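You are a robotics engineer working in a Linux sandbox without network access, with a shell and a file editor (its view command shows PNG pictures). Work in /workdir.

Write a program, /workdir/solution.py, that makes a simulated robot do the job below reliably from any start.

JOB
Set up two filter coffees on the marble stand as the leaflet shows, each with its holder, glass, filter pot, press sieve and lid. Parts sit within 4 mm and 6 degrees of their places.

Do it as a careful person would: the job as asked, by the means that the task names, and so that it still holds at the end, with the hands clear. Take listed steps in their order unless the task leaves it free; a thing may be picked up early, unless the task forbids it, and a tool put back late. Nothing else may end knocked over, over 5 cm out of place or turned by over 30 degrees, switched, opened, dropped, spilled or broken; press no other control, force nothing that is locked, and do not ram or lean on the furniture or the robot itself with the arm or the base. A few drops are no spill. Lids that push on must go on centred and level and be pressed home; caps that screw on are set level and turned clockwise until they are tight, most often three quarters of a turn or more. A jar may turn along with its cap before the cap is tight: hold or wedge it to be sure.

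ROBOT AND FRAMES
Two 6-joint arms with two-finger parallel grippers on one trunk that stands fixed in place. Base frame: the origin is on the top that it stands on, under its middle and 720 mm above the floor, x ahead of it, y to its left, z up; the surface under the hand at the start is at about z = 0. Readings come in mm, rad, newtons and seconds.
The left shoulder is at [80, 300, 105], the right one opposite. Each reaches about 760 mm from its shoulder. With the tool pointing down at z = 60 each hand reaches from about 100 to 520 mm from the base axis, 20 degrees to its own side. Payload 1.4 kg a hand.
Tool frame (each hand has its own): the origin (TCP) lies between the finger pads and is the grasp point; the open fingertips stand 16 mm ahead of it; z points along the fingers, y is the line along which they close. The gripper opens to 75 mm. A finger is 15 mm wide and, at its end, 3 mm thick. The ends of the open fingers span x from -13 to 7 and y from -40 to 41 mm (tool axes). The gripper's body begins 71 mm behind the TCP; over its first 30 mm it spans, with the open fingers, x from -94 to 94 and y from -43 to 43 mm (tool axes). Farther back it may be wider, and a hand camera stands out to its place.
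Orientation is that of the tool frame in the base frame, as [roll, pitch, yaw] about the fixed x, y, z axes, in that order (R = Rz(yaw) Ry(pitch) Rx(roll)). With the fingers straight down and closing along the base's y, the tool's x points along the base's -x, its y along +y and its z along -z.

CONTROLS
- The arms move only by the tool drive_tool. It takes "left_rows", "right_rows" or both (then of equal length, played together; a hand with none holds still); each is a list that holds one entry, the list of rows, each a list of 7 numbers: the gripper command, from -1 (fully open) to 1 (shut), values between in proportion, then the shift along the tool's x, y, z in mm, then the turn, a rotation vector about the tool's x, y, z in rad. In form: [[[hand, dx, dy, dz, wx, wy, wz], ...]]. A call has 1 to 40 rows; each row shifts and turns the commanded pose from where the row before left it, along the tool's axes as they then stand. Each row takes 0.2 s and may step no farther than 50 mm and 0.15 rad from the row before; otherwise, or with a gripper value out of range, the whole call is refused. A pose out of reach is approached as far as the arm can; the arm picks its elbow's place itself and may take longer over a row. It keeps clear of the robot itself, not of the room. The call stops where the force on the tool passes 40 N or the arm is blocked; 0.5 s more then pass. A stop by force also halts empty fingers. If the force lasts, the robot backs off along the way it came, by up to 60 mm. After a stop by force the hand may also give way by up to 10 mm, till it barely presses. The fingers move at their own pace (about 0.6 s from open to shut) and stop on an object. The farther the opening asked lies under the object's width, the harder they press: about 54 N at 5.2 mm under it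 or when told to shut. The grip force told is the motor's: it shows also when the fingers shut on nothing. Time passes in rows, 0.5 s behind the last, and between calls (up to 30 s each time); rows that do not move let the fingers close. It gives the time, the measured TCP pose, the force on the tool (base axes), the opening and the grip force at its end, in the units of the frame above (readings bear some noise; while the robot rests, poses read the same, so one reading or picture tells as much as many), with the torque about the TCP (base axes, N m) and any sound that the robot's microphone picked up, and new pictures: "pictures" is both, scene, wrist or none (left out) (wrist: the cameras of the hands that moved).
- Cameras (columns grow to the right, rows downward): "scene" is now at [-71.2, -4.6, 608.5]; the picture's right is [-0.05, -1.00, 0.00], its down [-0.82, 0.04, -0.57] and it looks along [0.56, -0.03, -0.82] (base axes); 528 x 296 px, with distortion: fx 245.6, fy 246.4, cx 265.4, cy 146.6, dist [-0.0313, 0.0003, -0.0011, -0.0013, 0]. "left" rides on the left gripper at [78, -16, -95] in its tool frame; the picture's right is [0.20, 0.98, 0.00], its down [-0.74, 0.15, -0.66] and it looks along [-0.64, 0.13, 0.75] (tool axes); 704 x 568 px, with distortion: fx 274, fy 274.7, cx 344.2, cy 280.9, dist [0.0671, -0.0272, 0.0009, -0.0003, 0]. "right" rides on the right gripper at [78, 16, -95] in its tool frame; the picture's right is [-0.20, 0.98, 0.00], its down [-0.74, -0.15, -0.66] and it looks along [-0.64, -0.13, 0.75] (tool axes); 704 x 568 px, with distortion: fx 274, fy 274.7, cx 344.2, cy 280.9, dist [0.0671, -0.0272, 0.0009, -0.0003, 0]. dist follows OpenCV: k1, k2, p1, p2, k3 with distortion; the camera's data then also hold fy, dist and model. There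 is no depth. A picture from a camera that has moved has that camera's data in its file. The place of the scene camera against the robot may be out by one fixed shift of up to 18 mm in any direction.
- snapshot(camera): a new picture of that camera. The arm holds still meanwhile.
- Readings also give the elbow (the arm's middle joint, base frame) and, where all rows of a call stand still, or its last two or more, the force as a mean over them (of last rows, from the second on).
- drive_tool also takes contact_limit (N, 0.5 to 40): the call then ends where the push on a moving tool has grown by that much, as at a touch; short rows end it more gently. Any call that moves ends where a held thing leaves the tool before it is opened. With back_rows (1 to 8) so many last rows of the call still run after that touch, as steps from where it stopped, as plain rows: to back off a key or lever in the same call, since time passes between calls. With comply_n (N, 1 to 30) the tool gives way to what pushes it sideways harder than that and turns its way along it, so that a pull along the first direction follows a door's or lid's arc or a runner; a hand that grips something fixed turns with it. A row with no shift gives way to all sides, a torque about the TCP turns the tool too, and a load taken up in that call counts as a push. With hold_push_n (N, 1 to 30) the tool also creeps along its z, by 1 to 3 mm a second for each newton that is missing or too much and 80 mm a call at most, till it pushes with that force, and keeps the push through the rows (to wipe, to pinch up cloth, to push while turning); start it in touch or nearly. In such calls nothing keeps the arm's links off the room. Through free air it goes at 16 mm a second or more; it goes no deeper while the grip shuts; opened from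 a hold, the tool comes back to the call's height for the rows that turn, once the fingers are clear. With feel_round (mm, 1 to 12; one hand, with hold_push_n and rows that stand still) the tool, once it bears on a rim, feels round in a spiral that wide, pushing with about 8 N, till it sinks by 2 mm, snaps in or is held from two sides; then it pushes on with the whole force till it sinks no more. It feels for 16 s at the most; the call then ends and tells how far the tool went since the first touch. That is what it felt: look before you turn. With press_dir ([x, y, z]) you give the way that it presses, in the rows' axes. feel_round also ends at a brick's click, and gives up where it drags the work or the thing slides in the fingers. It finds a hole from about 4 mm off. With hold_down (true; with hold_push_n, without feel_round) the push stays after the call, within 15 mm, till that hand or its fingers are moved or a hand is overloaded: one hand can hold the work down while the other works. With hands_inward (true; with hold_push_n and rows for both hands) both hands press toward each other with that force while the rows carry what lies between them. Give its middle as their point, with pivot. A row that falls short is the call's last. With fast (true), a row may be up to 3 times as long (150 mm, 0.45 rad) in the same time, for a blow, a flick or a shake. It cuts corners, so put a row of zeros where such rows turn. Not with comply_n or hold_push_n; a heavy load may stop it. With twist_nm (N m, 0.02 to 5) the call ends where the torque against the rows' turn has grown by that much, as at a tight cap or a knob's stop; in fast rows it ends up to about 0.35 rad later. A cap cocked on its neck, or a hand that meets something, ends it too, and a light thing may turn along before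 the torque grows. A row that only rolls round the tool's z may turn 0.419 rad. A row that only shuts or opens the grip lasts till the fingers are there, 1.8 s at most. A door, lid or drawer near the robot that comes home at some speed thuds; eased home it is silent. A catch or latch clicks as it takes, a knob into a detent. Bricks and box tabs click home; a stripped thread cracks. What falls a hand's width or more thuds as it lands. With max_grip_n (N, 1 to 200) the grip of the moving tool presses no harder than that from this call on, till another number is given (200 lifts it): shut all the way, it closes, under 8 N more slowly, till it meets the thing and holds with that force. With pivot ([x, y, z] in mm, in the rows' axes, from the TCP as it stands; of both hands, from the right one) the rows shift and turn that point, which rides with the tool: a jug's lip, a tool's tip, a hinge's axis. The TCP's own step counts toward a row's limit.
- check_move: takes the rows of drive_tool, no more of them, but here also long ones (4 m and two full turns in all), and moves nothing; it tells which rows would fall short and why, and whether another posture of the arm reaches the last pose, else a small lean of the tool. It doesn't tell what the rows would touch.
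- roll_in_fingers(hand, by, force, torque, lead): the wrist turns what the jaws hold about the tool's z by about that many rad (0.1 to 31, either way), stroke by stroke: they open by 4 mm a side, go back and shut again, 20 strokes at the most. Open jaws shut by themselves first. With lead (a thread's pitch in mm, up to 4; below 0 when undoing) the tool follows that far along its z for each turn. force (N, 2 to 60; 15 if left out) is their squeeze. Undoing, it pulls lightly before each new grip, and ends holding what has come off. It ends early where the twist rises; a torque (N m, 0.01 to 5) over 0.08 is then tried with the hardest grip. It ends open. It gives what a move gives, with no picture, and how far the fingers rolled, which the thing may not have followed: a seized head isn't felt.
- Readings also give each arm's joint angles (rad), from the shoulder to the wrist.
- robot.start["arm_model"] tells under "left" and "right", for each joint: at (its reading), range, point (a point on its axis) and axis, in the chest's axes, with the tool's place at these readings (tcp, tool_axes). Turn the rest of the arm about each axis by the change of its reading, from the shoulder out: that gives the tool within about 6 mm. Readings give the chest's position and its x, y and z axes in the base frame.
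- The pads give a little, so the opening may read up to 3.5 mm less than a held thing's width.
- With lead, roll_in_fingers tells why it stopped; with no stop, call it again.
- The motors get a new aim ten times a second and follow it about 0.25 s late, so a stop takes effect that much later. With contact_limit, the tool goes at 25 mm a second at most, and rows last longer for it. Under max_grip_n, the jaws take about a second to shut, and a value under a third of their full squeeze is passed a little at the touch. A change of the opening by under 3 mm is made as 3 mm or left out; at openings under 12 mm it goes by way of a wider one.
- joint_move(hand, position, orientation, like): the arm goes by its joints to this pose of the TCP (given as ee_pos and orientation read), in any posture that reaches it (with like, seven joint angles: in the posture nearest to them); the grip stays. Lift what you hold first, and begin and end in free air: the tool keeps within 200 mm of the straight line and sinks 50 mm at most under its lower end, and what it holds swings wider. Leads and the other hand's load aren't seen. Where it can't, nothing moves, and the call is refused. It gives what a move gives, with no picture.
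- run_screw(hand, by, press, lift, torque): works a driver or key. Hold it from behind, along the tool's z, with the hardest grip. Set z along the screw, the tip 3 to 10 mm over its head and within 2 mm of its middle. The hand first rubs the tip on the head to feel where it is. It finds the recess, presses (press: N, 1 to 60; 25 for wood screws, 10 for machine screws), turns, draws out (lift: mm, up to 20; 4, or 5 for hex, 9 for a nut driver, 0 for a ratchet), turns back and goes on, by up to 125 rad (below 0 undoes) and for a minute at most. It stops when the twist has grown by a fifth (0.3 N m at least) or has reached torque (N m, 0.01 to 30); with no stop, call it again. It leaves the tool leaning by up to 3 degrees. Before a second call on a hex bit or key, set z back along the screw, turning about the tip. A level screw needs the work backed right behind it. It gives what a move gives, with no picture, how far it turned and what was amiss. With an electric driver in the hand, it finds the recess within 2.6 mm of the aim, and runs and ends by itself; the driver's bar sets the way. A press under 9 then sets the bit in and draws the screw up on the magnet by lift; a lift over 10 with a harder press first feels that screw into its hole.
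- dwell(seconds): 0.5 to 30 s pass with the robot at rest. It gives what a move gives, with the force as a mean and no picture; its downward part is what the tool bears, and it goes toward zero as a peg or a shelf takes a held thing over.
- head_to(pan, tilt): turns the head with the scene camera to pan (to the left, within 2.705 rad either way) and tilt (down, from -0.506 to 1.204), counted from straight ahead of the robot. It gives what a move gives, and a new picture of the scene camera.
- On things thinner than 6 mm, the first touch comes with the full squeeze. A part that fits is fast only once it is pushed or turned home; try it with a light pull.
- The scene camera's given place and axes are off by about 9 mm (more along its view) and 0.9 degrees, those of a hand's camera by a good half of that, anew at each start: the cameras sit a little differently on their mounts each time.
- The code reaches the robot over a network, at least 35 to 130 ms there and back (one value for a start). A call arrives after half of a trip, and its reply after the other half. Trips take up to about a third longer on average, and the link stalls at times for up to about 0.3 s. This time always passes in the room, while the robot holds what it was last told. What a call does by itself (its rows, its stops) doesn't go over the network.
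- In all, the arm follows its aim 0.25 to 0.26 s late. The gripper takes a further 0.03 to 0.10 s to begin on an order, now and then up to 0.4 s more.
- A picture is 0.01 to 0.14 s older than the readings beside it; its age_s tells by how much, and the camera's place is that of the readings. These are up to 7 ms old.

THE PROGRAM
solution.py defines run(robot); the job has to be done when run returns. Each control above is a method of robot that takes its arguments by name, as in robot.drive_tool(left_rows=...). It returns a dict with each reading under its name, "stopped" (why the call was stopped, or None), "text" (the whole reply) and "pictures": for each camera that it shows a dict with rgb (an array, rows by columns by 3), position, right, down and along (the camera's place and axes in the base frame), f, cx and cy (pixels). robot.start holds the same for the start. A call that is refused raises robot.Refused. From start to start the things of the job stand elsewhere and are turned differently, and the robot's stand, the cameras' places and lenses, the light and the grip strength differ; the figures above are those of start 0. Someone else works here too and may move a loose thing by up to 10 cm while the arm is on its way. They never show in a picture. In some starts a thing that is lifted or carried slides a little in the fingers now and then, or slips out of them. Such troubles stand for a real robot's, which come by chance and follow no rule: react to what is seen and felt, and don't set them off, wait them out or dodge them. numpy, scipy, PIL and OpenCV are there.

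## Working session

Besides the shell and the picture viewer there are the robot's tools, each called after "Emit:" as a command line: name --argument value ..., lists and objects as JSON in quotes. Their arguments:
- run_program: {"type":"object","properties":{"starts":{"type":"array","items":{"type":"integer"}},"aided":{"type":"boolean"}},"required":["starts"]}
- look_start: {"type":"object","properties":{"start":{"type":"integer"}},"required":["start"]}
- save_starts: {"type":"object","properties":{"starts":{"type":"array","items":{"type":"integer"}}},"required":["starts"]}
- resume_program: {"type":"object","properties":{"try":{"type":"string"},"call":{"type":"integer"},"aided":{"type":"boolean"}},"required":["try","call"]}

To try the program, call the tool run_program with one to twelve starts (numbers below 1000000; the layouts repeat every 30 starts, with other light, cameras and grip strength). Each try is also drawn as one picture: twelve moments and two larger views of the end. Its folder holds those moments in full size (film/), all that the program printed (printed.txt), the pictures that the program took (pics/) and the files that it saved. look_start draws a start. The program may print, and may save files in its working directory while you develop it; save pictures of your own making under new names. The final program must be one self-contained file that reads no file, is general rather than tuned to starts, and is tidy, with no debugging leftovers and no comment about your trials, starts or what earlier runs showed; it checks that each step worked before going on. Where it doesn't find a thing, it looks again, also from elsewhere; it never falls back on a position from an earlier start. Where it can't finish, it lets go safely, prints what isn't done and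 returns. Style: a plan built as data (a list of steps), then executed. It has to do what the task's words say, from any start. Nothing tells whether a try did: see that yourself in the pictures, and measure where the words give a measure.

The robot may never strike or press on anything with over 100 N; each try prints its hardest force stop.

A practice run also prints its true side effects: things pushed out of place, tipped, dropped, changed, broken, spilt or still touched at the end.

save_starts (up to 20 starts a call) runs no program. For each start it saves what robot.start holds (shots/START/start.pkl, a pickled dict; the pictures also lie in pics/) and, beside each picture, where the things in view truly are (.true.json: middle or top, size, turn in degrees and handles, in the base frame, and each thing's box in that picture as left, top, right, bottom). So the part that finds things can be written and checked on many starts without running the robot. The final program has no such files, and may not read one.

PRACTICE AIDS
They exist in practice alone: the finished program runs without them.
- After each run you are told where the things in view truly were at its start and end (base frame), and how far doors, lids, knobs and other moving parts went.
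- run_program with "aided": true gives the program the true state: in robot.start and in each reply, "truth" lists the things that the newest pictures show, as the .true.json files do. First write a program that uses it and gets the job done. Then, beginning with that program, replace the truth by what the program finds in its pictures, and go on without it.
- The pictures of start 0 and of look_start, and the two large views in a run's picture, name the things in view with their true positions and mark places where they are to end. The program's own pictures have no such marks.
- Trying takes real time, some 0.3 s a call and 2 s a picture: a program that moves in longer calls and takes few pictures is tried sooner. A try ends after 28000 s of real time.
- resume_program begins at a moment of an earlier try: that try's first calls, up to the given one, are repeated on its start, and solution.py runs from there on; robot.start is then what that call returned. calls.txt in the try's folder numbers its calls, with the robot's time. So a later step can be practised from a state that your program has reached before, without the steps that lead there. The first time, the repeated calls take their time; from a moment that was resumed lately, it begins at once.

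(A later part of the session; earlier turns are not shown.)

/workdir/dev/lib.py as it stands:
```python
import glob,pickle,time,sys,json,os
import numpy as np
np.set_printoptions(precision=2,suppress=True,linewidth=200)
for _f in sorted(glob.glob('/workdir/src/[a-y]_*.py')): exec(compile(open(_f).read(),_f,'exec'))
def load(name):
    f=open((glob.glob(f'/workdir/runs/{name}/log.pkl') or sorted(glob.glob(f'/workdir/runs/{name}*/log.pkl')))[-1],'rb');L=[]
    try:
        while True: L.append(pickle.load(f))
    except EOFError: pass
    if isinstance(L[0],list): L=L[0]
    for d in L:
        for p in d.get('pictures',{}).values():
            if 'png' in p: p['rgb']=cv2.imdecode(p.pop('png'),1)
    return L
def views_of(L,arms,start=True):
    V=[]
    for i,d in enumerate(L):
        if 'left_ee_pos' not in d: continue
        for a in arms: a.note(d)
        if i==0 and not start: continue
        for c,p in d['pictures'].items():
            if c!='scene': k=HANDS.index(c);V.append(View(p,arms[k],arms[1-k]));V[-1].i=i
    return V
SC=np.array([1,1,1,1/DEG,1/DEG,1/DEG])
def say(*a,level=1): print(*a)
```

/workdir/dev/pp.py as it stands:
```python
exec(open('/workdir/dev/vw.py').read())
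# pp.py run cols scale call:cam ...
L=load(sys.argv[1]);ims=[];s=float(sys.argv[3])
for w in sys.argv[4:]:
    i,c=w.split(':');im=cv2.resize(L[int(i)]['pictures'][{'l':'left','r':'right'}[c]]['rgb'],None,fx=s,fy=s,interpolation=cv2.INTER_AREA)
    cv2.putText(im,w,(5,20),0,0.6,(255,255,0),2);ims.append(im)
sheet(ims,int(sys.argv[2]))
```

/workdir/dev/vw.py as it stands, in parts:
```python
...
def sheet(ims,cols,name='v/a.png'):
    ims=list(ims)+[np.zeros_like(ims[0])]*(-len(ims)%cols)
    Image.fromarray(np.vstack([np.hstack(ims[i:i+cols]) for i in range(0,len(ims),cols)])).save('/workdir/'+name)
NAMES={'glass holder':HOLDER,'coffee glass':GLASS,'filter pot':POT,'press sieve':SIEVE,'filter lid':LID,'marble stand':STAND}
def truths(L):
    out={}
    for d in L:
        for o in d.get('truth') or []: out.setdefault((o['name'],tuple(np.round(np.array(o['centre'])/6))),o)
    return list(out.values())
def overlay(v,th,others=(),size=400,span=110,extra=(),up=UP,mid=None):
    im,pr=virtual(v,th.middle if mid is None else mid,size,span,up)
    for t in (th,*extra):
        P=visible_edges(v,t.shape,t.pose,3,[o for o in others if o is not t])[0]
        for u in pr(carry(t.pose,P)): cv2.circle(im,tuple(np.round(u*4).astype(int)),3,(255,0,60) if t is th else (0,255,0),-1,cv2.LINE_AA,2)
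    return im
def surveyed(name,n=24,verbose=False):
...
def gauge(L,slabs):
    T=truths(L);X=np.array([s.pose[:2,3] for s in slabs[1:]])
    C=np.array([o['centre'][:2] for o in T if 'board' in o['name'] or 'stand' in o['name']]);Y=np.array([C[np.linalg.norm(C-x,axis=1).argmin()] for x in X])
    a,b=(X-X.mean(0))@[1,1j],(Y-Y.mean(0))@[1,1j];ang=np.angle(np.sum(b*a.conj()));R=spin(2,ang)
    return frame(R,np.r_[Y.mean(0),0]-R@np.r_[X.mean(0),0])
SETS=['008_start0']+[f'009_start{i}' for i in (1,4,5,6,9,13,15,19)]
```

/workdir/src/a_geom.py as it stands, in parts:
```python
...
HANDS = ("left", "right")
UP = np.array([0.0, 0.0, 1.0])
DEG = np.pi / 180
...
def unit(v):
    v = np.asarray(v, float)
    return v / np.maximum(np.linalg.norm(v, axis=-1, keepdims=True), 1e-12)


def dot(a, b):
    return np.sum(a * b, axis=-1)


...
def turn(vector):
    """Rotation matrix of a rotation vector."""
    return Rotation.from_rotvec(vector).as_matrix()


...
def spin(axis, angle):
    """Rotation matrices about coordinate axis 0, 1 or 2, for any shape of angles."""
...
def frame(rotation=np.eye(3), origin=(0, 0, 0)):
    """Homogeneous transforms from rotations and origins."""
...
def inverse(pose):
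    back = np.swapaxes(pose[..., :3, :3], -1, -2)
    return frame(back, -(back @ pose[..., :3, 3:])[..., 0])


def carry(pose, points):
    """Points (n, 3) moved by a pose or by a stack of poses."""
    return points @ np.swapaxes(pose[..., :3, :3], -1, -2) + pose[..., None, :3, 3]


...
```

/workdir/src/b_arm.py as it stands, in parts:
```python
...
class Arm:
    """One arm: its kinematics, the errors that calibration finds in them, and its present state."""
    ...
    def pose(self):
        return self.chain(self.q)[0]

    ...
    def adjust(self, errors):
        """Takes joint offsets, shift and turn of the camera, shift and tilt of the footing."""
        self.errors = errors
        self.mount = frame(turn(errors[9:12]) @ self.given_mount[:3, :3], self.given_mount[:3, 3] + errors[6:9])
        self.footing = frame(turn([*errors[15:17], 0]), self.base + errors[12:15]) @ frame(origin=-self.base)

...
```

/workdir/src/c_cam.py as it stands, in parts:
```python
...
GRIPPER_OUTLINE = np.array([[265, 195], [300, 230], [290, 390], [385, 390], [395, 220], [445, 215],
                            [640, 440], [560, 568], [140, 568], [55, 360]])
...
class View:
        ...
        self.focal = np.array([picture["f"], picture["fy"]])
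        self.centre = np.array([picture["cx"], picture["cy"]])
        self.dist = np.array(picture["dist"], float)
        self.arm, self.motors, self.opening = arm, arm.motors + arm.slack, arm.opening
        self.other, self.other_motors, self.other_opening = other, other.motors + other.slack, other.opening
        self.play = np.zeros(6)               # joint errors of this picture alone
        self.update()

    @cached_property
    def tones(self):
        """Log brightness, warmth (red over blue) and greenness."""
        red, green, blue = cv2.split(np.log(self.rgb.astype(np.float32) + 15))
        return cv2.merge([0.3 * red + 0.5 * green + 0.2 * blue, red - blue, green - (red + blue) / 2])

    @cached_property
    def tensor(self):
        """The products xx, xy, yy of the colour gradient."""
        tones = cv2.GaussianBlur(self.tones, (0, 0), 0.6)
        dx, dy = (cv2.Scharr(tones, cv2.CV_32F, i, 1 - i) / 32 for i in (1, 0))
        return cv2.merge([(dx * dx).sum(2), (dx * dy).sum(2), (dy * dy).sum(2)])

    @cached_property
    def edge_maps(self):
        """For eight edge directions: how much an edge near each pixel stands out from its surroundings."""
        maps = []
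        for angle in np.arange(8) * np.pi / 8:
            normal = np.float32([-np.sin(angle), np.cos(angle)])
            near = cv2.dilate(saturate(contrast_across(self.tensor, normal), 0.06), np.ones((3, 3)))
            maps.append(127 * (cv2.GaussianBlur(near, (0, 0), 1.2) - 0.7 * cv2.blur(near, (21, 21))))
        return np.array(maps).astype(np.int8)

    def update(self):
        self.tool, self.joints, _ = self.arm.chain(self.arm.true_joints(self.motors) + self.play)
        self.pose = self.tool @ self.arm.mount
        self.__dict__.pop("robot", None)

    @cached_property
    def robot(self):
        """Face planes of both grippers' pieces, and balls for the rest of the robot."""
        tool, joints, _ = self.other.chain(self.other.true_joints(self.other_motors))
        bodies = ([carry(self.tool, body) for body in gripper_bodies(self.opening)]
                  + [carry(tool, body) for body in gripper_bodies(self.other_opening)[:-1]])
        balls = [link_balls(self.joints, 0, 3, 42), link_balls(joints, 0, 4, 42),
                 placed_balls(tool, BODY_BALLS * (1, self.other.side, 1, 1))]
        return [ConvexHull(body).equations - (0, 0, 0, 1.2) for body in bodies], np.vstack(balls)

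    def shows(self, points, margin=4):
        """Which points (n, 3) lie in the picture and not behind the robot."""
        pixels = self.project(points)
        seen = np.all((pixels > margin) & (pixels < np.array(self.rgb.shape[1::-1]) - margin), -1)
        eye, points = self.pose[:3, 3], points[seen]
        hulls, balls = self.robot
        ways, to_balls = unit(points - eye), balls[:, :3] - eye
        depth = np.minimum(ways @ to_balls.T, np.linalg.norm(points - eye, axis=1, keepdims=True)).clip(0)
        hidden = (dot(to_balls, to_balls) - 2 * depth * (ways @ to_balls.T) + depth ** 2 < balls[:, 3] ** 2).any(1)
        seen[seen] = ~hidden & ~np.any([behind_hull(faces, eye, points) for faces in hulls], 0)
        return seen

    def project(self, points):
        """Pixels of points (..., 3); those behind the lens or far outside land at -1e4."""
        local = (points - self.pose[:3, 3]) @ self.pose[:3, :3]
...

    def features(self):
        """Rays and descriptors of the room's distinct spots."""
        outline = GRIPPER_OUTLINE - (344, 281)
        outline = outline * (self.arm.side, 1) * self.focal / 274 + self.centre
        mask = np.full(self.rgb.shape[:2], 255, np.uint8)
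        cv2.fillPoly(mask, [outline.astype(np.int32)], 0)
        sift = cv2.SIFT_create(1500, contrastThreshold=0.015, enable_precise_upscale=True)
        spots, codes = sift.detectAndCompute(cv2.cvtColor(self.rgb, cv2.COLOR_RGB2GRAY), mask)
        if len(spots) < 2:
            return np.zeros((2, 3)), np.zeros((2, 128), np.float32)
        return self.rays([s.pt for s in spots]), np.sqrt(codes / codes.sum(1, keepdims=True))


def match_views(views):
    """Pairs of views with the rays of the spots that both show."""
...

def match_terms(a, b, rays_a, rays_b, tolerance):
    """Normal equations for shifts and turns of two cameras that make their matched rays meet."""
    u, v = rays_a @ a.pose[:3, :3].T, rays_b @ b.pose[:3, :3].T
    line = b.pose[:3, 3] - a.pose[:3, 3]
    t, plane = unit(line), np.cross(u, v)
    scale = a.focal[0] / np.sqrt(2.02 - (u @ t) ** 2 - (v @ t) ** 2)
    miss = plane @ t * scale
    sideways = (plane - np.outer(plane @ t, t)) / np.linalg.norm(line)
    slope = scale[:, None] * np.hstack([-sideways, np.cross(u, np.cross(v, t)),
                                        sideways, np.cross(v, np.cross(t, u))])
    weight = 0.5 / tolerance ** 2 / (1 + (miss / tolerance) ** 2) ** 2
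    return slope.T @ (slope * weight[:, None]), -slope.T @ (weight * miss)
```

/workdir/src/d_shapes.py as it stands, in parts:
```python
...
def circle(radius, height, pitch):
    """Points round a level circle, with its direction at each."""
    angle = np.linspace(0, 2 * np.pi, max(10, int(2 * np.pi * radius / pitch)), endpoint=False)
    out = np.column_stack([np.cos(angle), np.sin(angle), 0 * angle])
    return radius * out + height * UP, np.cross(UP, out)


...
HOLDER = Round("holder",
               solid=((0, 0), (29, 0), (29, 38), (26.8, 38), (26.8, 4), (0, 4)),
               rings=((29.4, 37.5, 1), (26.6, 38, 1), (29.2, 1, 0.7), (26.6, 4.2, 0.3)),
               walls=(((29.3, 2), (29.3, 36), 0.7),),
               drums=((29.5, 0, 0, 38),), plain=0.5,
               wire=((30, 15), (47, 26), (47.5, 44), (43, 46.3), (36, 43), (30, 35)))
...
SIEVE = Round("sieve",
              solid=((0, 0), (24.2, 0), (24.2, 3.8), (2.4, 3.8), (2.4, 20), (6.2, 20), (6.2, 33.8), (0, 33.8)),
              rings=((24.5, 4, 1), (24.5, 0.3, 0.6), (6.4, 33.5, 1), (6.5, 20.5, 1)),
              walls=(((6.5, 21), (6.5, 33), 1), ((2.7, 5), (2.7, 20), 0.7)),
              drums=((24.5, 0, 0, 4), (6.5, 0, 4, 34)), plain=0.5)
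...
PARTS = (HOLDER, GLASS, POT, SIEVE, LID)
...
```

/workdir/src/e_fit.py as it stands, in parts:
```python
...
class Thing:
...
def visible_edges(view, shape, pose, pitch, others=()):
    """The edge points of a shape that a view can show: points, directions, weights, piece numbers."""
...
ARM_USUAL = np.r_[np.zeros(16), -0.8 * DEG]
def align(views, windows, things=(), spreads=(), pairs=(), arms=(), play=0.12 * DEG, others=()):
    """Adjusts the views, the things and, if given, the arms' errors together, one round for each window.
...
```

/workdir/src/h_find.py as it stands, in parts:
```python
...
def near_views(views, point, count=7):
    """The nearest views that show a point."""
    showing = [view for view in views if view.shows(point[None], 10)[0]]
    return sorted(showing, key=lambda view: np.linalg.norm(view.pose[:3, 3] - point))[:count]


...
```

View /workdir/v/a.png

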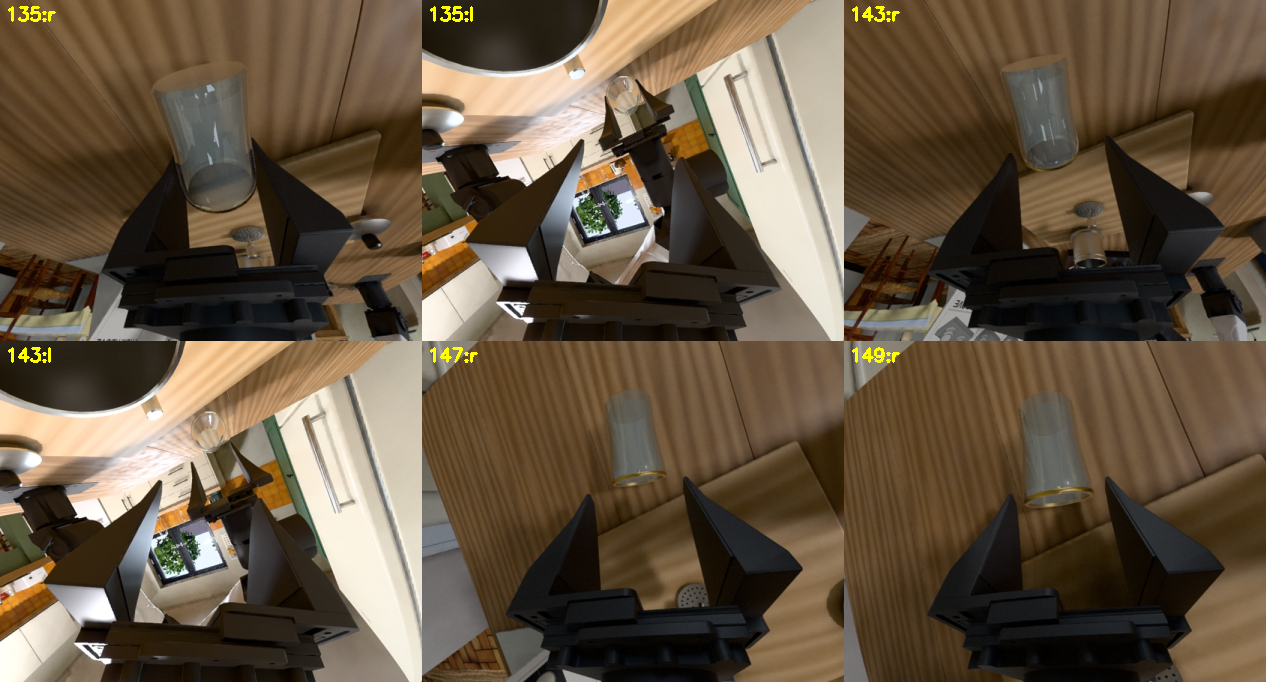

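```bash
cd /workdir && python dev/pp.py 011_start1 3 0.6 53:r 67:r 67:l 78:r 78:l 98:r
```

```text
(no output)
```

View /workdir/v/a.png

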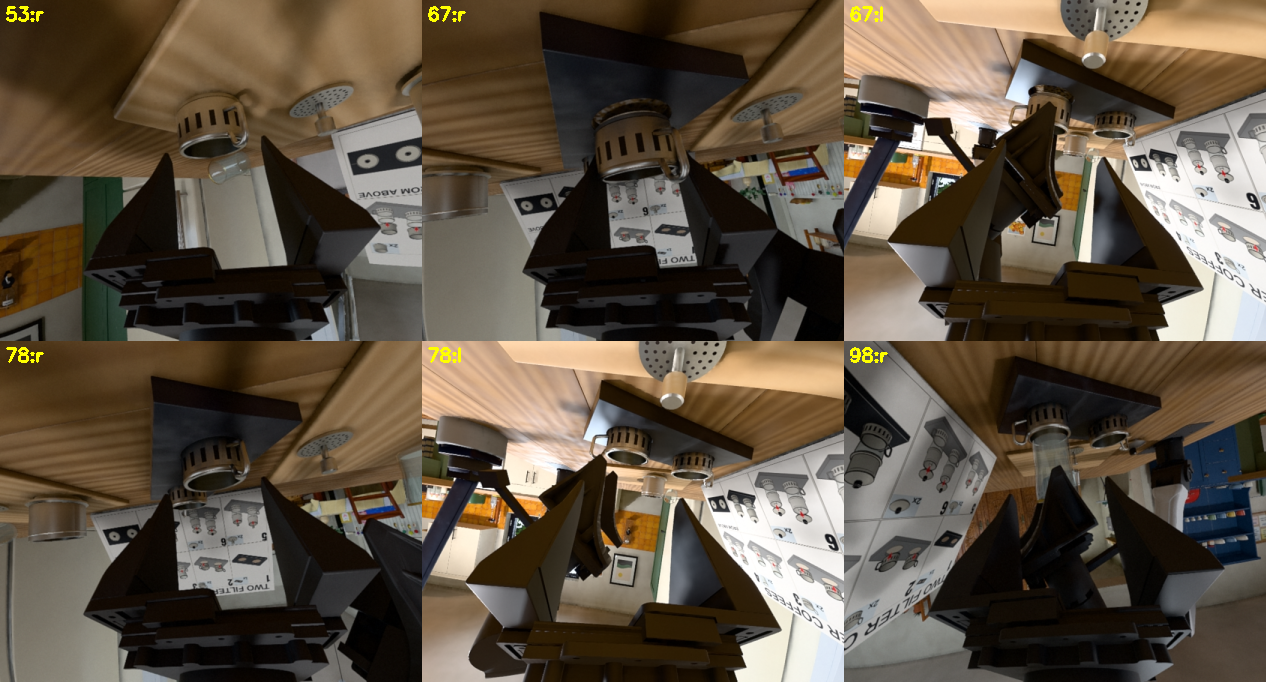

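```bash
cd /workdir && cat > dev/t14.py <<'E'
exec(open('/workdir/dev/vw.py').read())
ims=[]
for n in ('009_start9','009_start19'):
    L,arms,V,slabs=surveyed(n);G=gauge(L,slabs);T=truths(L)
    print([o for o in T if 'stand' in o['name']][0])
    print([a.errors*np.r_[[1/DEG]*6,1,1,1,[1/DEG]*3,1,1,1,1/DEG,1/DEG] for a in arms])
    F=pickle.load(open(f'runs/{n}/parts.pkl','rb'))
    for o in T:
        if NAMES.get(o['name']) is SIEVE:
            c=carry(inverse(G),np.array([o['centre']],float))[0]
            if min(np.linalg.norm(p[:2,3]-c[:2]) for _,p,_ in F)>20:
                nv=near_views(V,c);print(n,o['centre'],o['tilt'],[int(np.linalg.norm(v.pose[:3,3]-c)) for v in nv])
                th=Thing(SIEVE,frame(origin=c-17*UP))
                ims+=([overlay(v,th,size=250) for v in nv[:5]]+[np.zeros((250,250,3),np.uint8)]*5)[:5]
sheet(ims,5)
E
OMP_NUM_THREADS=1 python dev/t14.py
```

```text
{'name': 'marble stand', 'centre': [342.0, -130.0, 9.0], 'size': [220.0, 110.0, 17.0], 'yaw': 30.0, 'tilt': 0, 'foot_top_z': [0.0, 17.0]}
[array([ 1.08,  0.09, -1.66,  1.17,  0.53,  4.4 ,  7.1 ,  1.55, -5.28, -0.84, -0.55, -0.07, -3.45,  4.91, -3.01, -0.12, -0.42]), array([-0.86,  0.79, -0.42,  3.99, -0.63,  5.31,  1.64, -3.72, -4.79,  0.14, -0.34,  0.09,  3.38, -4.93, -3.8 , -0.08, -1.38])]
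009_start9 [473.0, -513.0, 27.0] 0 [250, 278, 286, 377, 383, 431, 489]
{'name': 'marble stand', 'centre': [348.0, -135.0, 9.0], 'size': [220.0, 110.0, 17.0], 'yaw': 5.0, 'tilt': 0, 'foot_top_z': [0.0, 17.0]}
[array([-1.07,  1.57, -3.24,  5.06, -0.15,  0.53, -2.23,  2.87, -1.03, -0.15, -0.13, -0.03,  5.5 ,  4.88, -5.76, -0.33, -0.81]), array([ 2.01,  0.07, -1.63, -2.9 ,  1.26, -1.18,  0.51, -2.22,  6.52,  0.13,  0.39,  0.01, -6.06, -4.92, -0.14,  0.37, -1.  ])]
009_start19 [335.0, 249.0, 25.0] 23 [193, 239, 267, 353, 356, 497, 523]
```

View /workdir/v/a.png

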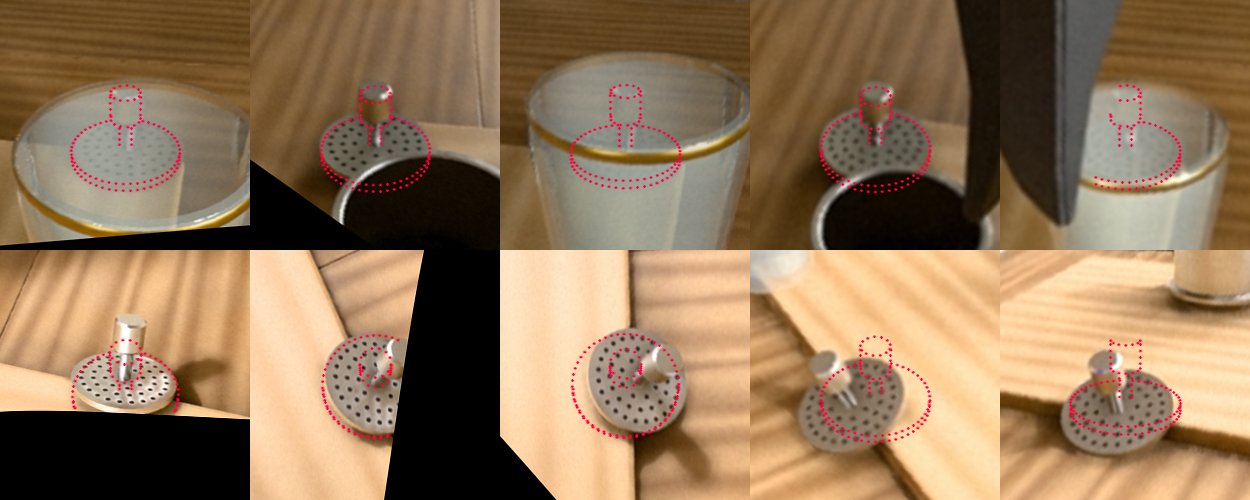

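```bash
cd /workdir && cat > dev/t15.py <<'E'
exec(open('/workdir/dev/vw.py').read())
n=sys.argv[1]
L,arms,V,slabs=surveyed(n);G=gauge(L,slabs);T=truths(L)
P=match_views(V)
def resid(a,b,ra,rb):
    u,v=ra@a.pose[:3,:3].T,rb@b.pose[:3,:3].T;t=unit(b.pose[:3,3]-a.pose[:3,3])
    return np.cross(u,v)@t*a.focal[0]/np.sqrt(2.02-(u@t)**2-(v@t)**2)
for kind in ((0,0),(1,1),(0,1)):
    r=[resid(V[a],V[b],ra,rb) for a,b,ra,rb in P if tuple(sorted((arms.index(V[a].arm),arms.index(V[b].arm))))==kind]
    print(kind,len(r),sum(map(len,r)),'inl',np.mean(np.abs(np.concatenate(r))<0.7).round(2),'med',np.median(np.abs(np.concatenate(r))).round(2))
print('play',np.array([v.play for v in V]).std(0)/DEG)
for s in slabs[1:]: print(s.shape.name,round(s.score,2),(G@s.pose)[:3,3],np.arctan2(*(G@s.pose)[1::-1,0])/DEG)
print([(o['centre'],o['yaw']) for o in T if 'board' in o['name']])
for nm,p,sc in pickle.load(open(f'runs/{n}/parts.pkl','rb')):
    sh=[s for s in PARTS if s.name==nm][0];c=carry(G@p,np.array([[10*(sh is HOLDER),0,sh.height/2+5*(sh is HOLDER)]]))[0];o=min([o for o in T if o['name'] in NAMES],key=lambda o:np.linalg.norm(o['centre']-c));print(nm,round(sc,2),o['centre'],c-o['centre'])
ims=[]
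for i in map(int,sys.argv[2:]):
    v=V[i];im=v.rgb.copy()
    for s in slabs[1:]:
        for u in v.project(carry(s.pose,visible_edges(v,s.shape,s.pose,5)[0])): cv2.circle(im,tuple(np.round(u*4).astype(int)),4,(255,0,60),-1,cv2.LINE_AA,2)
    ims.append(im[:400])
if ims: sheet(ims,2)
E
OMP_NUM_THREADS=1 python dev/t15.py 009_start19 4 5 16 17
```

```text
(0, 0) 39 1045 inl 0.44 med 1.37
(1, 1) 41 824 inl 0.12 med 15.89
(0, 1) 60 1013 inl 0.15 med 35.61
play [0.14 0.1  0.07 0.08 0.19 0.08]
stand 0.77 [ 348.2  -133.77   -0.06] 5.430433515672625
board 0.58 [ 356.96 -368.73    0.03] 0.6690828324489285
board 0.51 [315.84 122.5    0.04] 174.92261826864333
[([357.0, -367.0, 5.0], -89.0), ([316.0, 122.0, 5.0], -95.0)]
lid 0.73 [235.0, 64.0, 26.0] [ 0.37  3.96 -0.32]
holder 0.67 [289.0, -501.0, 31.0] [-1.21 -0.36  0.67]
holder 0.68 [135.0, 59.0, 27.0] [-0.86  3.39 -0.71]
pot 0.69 [327.0, 71.0, 39.0] [2.08 5.64 0.46]
pot 0.69 [463.0, -308.0, 39.0] [ 0.08 -0.79  1.99]
lid 0.68 [241.0, -344.0, 26.0] [ 0.69 -0.41  1.35]
sieve 0.57 [347.0, -309.0, 27.0] [ 0.32 -0.16  1.34]
glass 0.58 [397.0, -460.0, 50.0] [-0.92 -0.69  1.77]
glass 0.54 [454.0, 222.0, 50.0] [ 5.17 10.19 -0.41]
```

View /workdir/v/a.png

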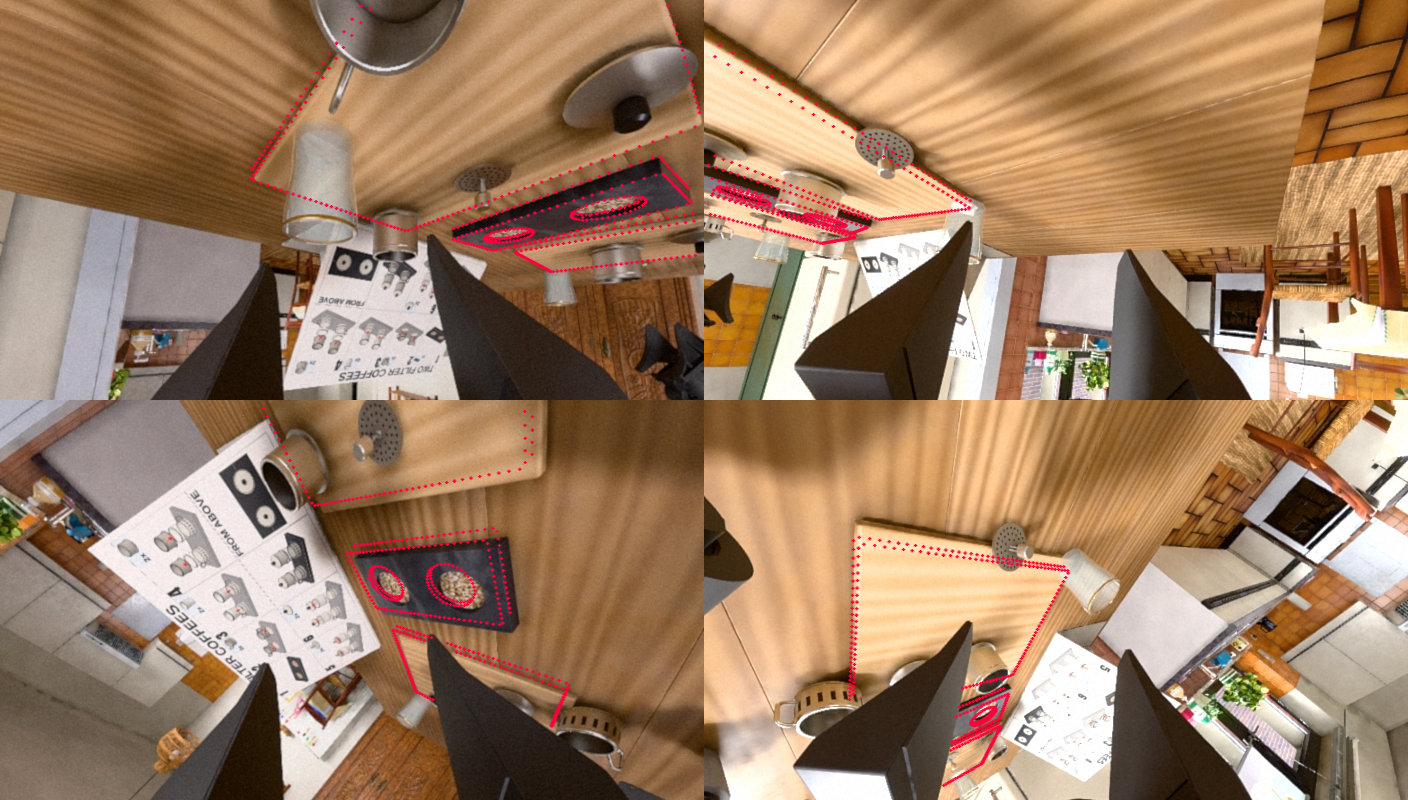

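```bash
cd /workdir && cat > dev/t16.py <<'E'
exec(open('/workdir/dev/vw.py').read())
def resid(a,b,ra,rb):
    u,v=ra@a.pose[:3,:3].T,rb@b.pose[:3,:3].T;t=unit(b.pose[:3,3]-a.pose[:3,3])
    return np.cross(u,v)@t*a.focal[0]/np.sqrt(2.02-(u@t)**2-(v@t)**2)
for n in sys.argv[1:]:
    L,arms,V,slabs=surveyed(n);f=f'runs/{n}/pairs.pkl'
    if not os.path.exists(f): pickle.dump(match_views(V),open(f,'wb'))
    P=pickle.load(open(f,'rb'))
    R=[np.abs(resid(V[a],V[b],ra,rb)) for a,b,ra,rb in P]
    print(n,len(P),'inl',np.mean(np.concatenate(R)<0.7).round(2),'>20px',np.mean(np.concatenate(R)>20).round(2))
    print(' '.join(f"{V[i].arm.hand[0]}{sum((r<0.7).sum() for r,p in zip(R,P) if i in p[:2])}/{sum(len(r) for r,p in zip(R,P) if i in p[:2])}" for i in range(len(V))))
E
OMP_NUM_THREADS=1 python dev/t16.py 009_start19 009_start9 009_start1 009_start4 & OMP_NUM_THREADS=1 python dev/t16.py 009_start5 009_start6 009_start13 009_start15 008_start0 > /tmp/b; wait; cat /tmp/b
```

```text
009_start19 140 inl 0.25 >20px 0.47
r28/270 l102/262 r18/119 l139/276 r30/169 l213/402 r66/191 l193/372 r11/132 l58/169 r17/183 l107/200 r30/227 l53/176 r9/256 l42/174 r16/380 l73/340 r33/231 l23/144 r48/255 l40/311 r51/248 l36/277
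009_start9 147 inl 0.39 >20px 0.41
r75/318 l133/271 r109/209 l132/294 r151/245 l192/354 r150/365 l233/437 r11/131 l49/141 r27/204 l95/174 r155/286 l58/168 r29/184 l38/132 r138/401 l173/405 r72/248 l93/286 r87/361 l93/286 r167/377 l58/235
009_start1 171 inl 0.29 >20px 0.49
r132/440 l138/319 r43/275 l67/256 r59/260 l136/336 r142/348 l165/322 r25/185 l39/233 r49/262 l67/170 r40/339 l48/224 r23/265 l62/264 r169/369 l216/465 r66/245 l33/222 r84/333 l44/300 r65/268 l80/270
009_start4 125 inl 0.33 >20px 0.45
r78/260 l85/177 r17/123 l64/199 r47/162 l120/202 r86/244 l167/327 r21/130 l24/145 r42/159 l48/105 r40/206 l34/120 r21/125 l46/170 r115/332 l148/329 r62/163 l59/237 r84/279 l81/207 r91/288 l74/285
009_start5 137 inl 0.34 >20px 0.46
r110/367 l125/229 r43/187 l55/210 r74/251 l129/217 r100/285 l142/272 r41/184 l36/108 r49/196 l71/162 r42/239 l51/151 r32/200 l58/280 r136/292 l225/442 r72/267 l29/162 r102/300 l74/223 r59/255 l71/223
009_start6 121 inl 0.33 >20px 0.47
r52/250 l106/250 r39/155 l75/199 r64/139 l136/205 r70/163 l153/281 r10/119 l40/98 r21/154 l93/192 r31/127 l64/121 r20/132 l64/182 r121/353 l142/401 r48/228 l54/250 r81/321 l69/237 r81/346 l40/171
009_start13 161 inl 0.31 >20px 0.48
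r71/362 l115/281 r61/136 l66/233 r95/223 l123/256 r76/234 l179/353 r14/188 l46/230 r37/170 l86/241 r40/242 l70/175 r36/313 l67/210 r106/369 l226/496 r74/335 l55/302 r104/324 l142/294 r123/438 l122/437
009_start15 159 inl 0.28 >20px 0.48
r54/427 l94/246 r70/230 l82/234 r153/324 l156/385 r142/395 l158/316 r33/119 l18/172 r54/227 l69/151 r38/232 l46/170 r18/248 l71/267 r102/410 l180/438 r61/326 l19/203 r66/270 l44/219 r23/183 l51/282
008_start0 128 inl 0.38 >20px 0.41
r75/259 l106/269 r62/216 l120/303 r101/202 l219/362 r132/271 l257/418 r23/148 l55/188 r28/132 l138/198 r22/170 l85/157 r35/248 l90/193 r125/329 l199/409 r33/115 l94/278 r31/195 l116/324 r52/228 l36/194
```

```bash
cd /workdir && cat > dev/t17.py <<'E'
exec(open('/workdir/dev/vw.py').read())
def resid(a,b,ra,rb):
    u,v=ra@a.pose[:3,:3].T,rb@b.pose[:3,:3].T;t=unit(b.pose[:3,3]-a.pose[:3,3])
    return np.cross(u,v)@t*a.focal[0]/np.sqrt(2.02-(u@t)**2-(v@t)**2)
n=sys.argv[1];L,arms,V,slabs=surveyed(n);P=pickle.load(open(f'runs/{n}/pairs.pkl','rb'));ims=[]
for i in map(int,sys.argv[2:]):
    v=V[i];im=v.rgb.copy()
    for a,b,ra,rb in P:
        if i in (a,b):
            r=np.abs(resid(V[a],V[b],ra,rb));px=v.project(carry(v.pose,100*(ra if i==a else rb)))
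            for u,e in zip(px,r): cv2.circle(im,tuple(np.round(u).astype(int)),4,(0,255,0) if e<1 else (0,100,255) if e<20 else (255,0,0),1)
    ims.append(cv2.resize(im,None,fx=0.65,fy=0.65,interpolation=cv2.INTER_AREA))
sheet(ims,3)
E
OMP_NUM_THREADS=1 python dev/t17.py 009_start15 0 8 14 19 22 23
```

```text
(no output)
```

View /workdir/v/a.png

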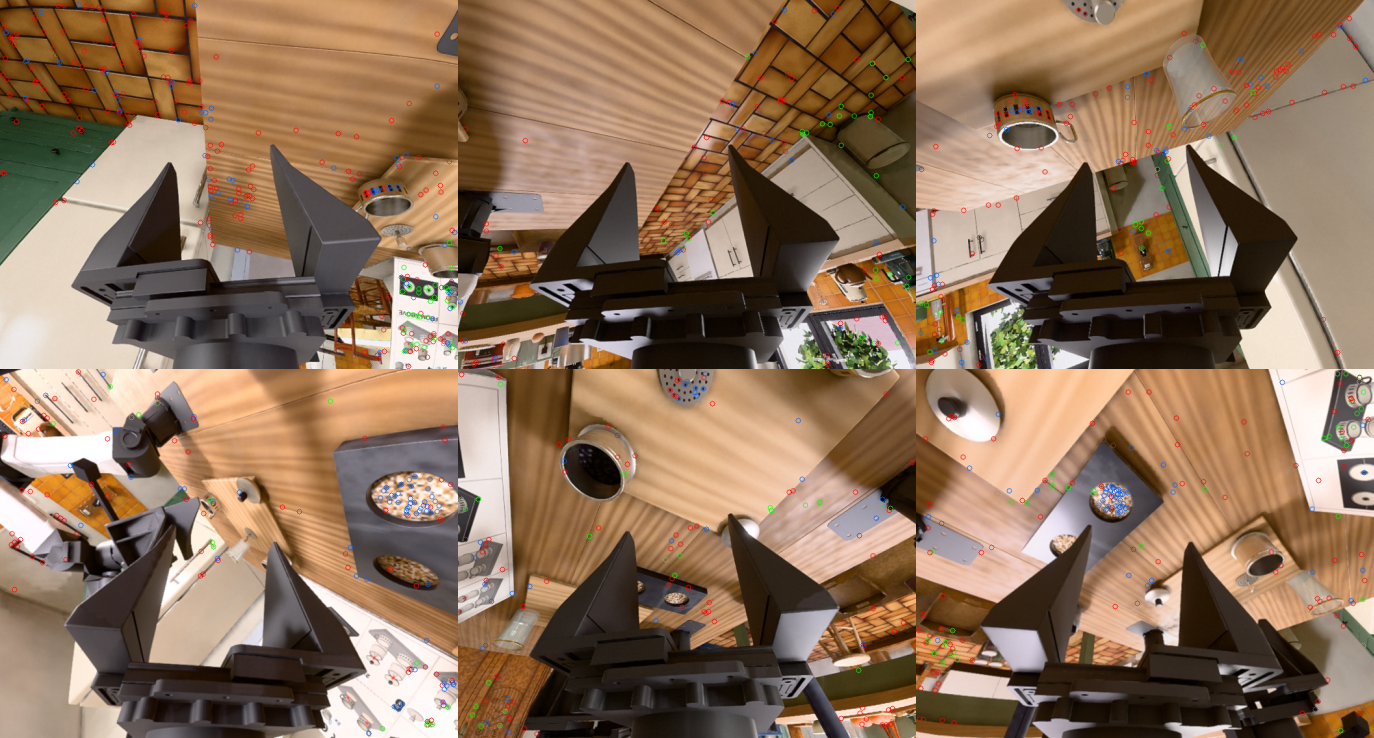

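```bash
cd /workdir && python - <<'E'
s=open('src/c_cam.py').read()
a=s.index('    def features(self):');b=s.index('def match_terms')
s=s[:a]+'''    @cached_property
    def features(self):
        """The room's distinct spots: their rays, the sideways steps that give size and turn, their descriptors."""
        outline = (GRIPPER_OUTLINE - (344, 281)) * (self.arm.side, 1) * self.focal / 274 + self.centre
        mask = np.full(self.rgb.shape[:2], 255, np.uint8)
        cv2.fillPoly(mask, [outline.astype(np.int32)], 0)
        sift = cv2.SIFT_create(2000, contrastThreshold=0.012, enable_precise_upscale=True)
        spots, codes = sift.detectAndCompute(cv2.cvtColor(self.rgb, cv2.COLOR_RGB2GRAY), mask)
        if len(spots) < 2:
            return np.eye(3), np.eye(3), np.zeros((3, 128), np.float32)
        pixels = np.array([spot.pt for spot in spots])
        steps = np.array([spot.size * spin(2, spot.angle * DEG)[:2, 0] for spot in spots])
        rays = self.rays(pixels)
        return rays, self.rays(pixels + steps) - rays, np.sqrt(codes / codes.sum(1, keepdims=True))

    def spots_along(self, line):
        """For each spot: how far round and along a line through the camera it lies, and its size and turn."""
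        rays, steps = (vectors @ self.pose[:3, :3].T for vectors in self.features[:2])
        normals = np.cross(line, rays)
        first = unit(np.cross(line, UP + 1e-6))
        return (normals @ first + 1j * normals @ np.cross(line, first), rays @ line,
                (dot(steps, normals) + 1j * dot(steps, np.cross(normals, rays))) / dot(normals, normals))


def match_views(views, band):
    """Pairs of views with the rays of the spots that both show, if these meet within a band (rad)."""
    pairs = []
    for a, b in itertools.combinations(range(len(views)), 2):
        (rays_a, _, codes_a), (rays_b, _, codes_b) = views[a].features, views[b].features
        line = unit(views[b].pose[:3, 3] - views[a].pose[:3, 3])
        (round_a, along_a, form_a), (round_b, along_b, form_b) = views[a].spots_along(line), views[b].spots_along(line)
        alike = codes_a @ codes_b.T
        i, j = np.nonzero(alike > 0.88)
        fits = ((np.abs(np.angle(round_a[i] / round_b[j])) * np.minimum(abs(round_a[i]), abs(round_b[j])) < band)
                & (along_a[i] > along_b[j] - band) & (np.abs(np.log(form_a[i] / form_b[j])) < 0.6))
        i, j = i[fits], j[fits]
        unlike = 1.001 - alike[i, j]
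        rivals = [np.bincount(k, unlike ** -4.0)[k] for k in (i, j)]
        good = unlike ** -4.0 > 0.8 * (rivals[0] + rivals[1] - unlike ** -4.0 + 0.1 ** -4)
        if good.sum() >= 6:
            pairs.append((a, b, rays_a[i[good]], rays_b[j[good]]))
    return pairs


'''+s[b:]
open('src/c_cam.py','w').write(s)
E
cat > dev/t18.py <<'E'
exec(open('/workdir/dev/vw.py').read())
def resid(a,b,ra,rb):
    u,v=ra@a.pose[:3,:3].T,rb@b.pose[:3,:3].T;t=unit(b.pose[:3,3]-a.pose[:3,3])
    return np.cross(u,v)@t*a.focal[0]/np.sqrt(2.02-(u@t)**2-(v@t)**2)
ES=np.r_[[1/DEG]*6,1,1,1,[1/DEG]*3,1,1,1,1/DEG,1/DEG]
def rep(V,P,full=False):
    R=[np.abs(resid(V[a],V[b],ra,rb)) for a,b,ra,rb in P];r=np.concatenate(R)
    per=[sum((r<0.7).sum() for r,p in zip(R,P) if i in p[:2]) for i in range(len(V))]
    return f'{len(P)}p {len(r)} inl {np.mean(r<0.7):.2f} <2 {np.mean(r<2):.2f} min {sorted(per)[:3]}'.replace('np.int64','')
for n in SETS[int(sys.argv[1])::2]:
    L=load(n);arms=[Arm(h,L[0]) for h in HANDS];V=views_of(L,arms,False)[:24]
    for a in arms: a.adjust(ARM_USUAL)
    for v in V: v.update()
    t=time.time();P=match_views(V,0.2);t1=time.time()
    align(V,np.geomspace(40,2,20),pairs=P,arms=arms,play=0.02*DEG);o=rep(V,P);e0=np.array([a.errors for a in arms])
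    P=match_views(V,0.02)
    align(V,np.geomspace(5,1,10),pairs=P,arms=arms,play=0.06*DEG)
    print(n,f'{t1-t:.0f}s {time.time()-t:.0f}s',o,'|',rep(V,P),'play',np.array([v.play for v in V]).std(0)/DEG)
    if n[-2:] in ('19','t9'): print(e0*ES,'\n',np.array([a.errors for a in arms])*ES)
E
OMP_NUM_THREADS=1 python dev/t18.py 0 & OMP_NUM_THREADS=1 python dev/t18.py 1 > /tmp/b; wait; cat /tmp/b
```

```text
008_start0 6s 9s 72p 1376 inl 0.77 <2 0.88 min [(8), (15), (18)] | 77p 1643 inl 0.82 <2 0.93 min [(11), (27), (28)] play [0.03 0.02 0.02 0.02 0.02 0.02]
009_start4 6s 9s 48p 867 inl 0.69 <2 0.85 min [(3), (8), (12)] | 67p 1167 inl 0.74 <2 0.90 min [(27), (28), (29)] play [0.02 0.02 0.02 0.02 0.02 0.01]
009_start6 6s 9s 55p 978 inl 0.68 <2 0.82 min [(1), (3), (7)] | 70p 1291 inl 0.73 <2 0.90 min [(5), (13), (20)] play [0.02 0.02 0.02 0.02 0.02 0.01]
009_start13 6s 9s 65p 1184 inl 0.74 <2 0.83 min [(11), (28), (36)] | 91p 1694 inl 0.76 <2 0.88 min [(26), (36), (52)] play [0.02 0.02 0.02 0.02 0.02 0.02]
009_start19 6s 9s 52p 1042 inl 0.63 <2 0.76 min [(1), (8), (9)] | 55p 1197 inl 0.71 <2 0.89 min [(4), (14), (18)] play [0.02 0.01 0.02 0.01 0.01 0.01]
[[-1.82  0.31  0.64  2.54 -0.15  0.44 -0.8   0.94 -0.89 -0.28 -0.05 -0.01  8.86 -1.44 -0.19 -0.24 -0.59]
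 [ 3.5  -0.21 -0.67 -3.53  2.62 -0.49  1.61 -1.16  6.73  0.21 -0.03  0.01 -8.86  1.44  0.19  0.26 -1.01]] 
 [[-1.65  0.6   0.47  2.37 -0.15  0.54 -2.34  0.73 -4.15 -0.31 -0.02 -0.01  8.33 -2.11 -0.59 -0.24 -0.61]
 [ 3.34 -0.28 -0.82 -3.33  2.65 -0.61  1.55 -1.28  5.96  0.12 -0.17  0.01 -8.33  2.11  0.59  0.3  -0.99]]
009_start1 6s 10s 58p 1017 inl 0.68 <2 0.79 min [(6), (6), (10)] | 72p 1367 inl 0.72 <2 0.87 min [(14), (24), (26)] play [0.02 0.01 0.02 0.02 0.02 0.02]
009_start5 6s 9s 58p 1089 inl 0.76 <2 0.85 min [(22), (25), (29)] | 60p 1278 inl 0.80 <2 0.92 min [(29), (30), (35)] play [0.02 0.01 0.01 0.01 0.02 0.01]
009_start9 5s 8s 62p 1290 inl 0.74 <2 0.86 min [(7), (18), (19)] | 77p 1693 inl 0.81 <2 0.92 min [(11), (31), (41)] play [0.02 0.02 0.02 0.02 0.03 0.02]
[[ 1.08  0.07  0.53 -0.89  0.52  4.55  6.46  1.89 -7.81 -0.97 -0.62 -0.07 -2.74  1.82 -1.41 -0.02 -0.33]
 [-0.62  0.68  1.12  2.73 -0.4   5.32  2.52 -3.7  -3.38  0.14 -0.29  0.09  2.74 -1.82  1.41  0.17 -1.27]] 
 [[ 1.05  0.04  0.16 -0.51  0.54  4.51  5.81  1.57 -8.35 -0.93 -0.59 -0.07 -2.73  2.1  -1.25 -0.01 -0.36]
 [-0.64  0.85  0.53  3.09 -0.5   5.41  1.97 -4.36 -3.4   0.12 -0.22  0.1   2.73 -2.1   1.25  0.14 -1.24]]
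009_start15 5s 8s 63p 1043 inl 0.61 <2 0.79 min [(11), (22), (22)] | 78p 1374 inl 0.70 <2 0.89 min [(15), (26), (31)] play [0.02 0.02 0.03 0.02 0.03 0.02]
```

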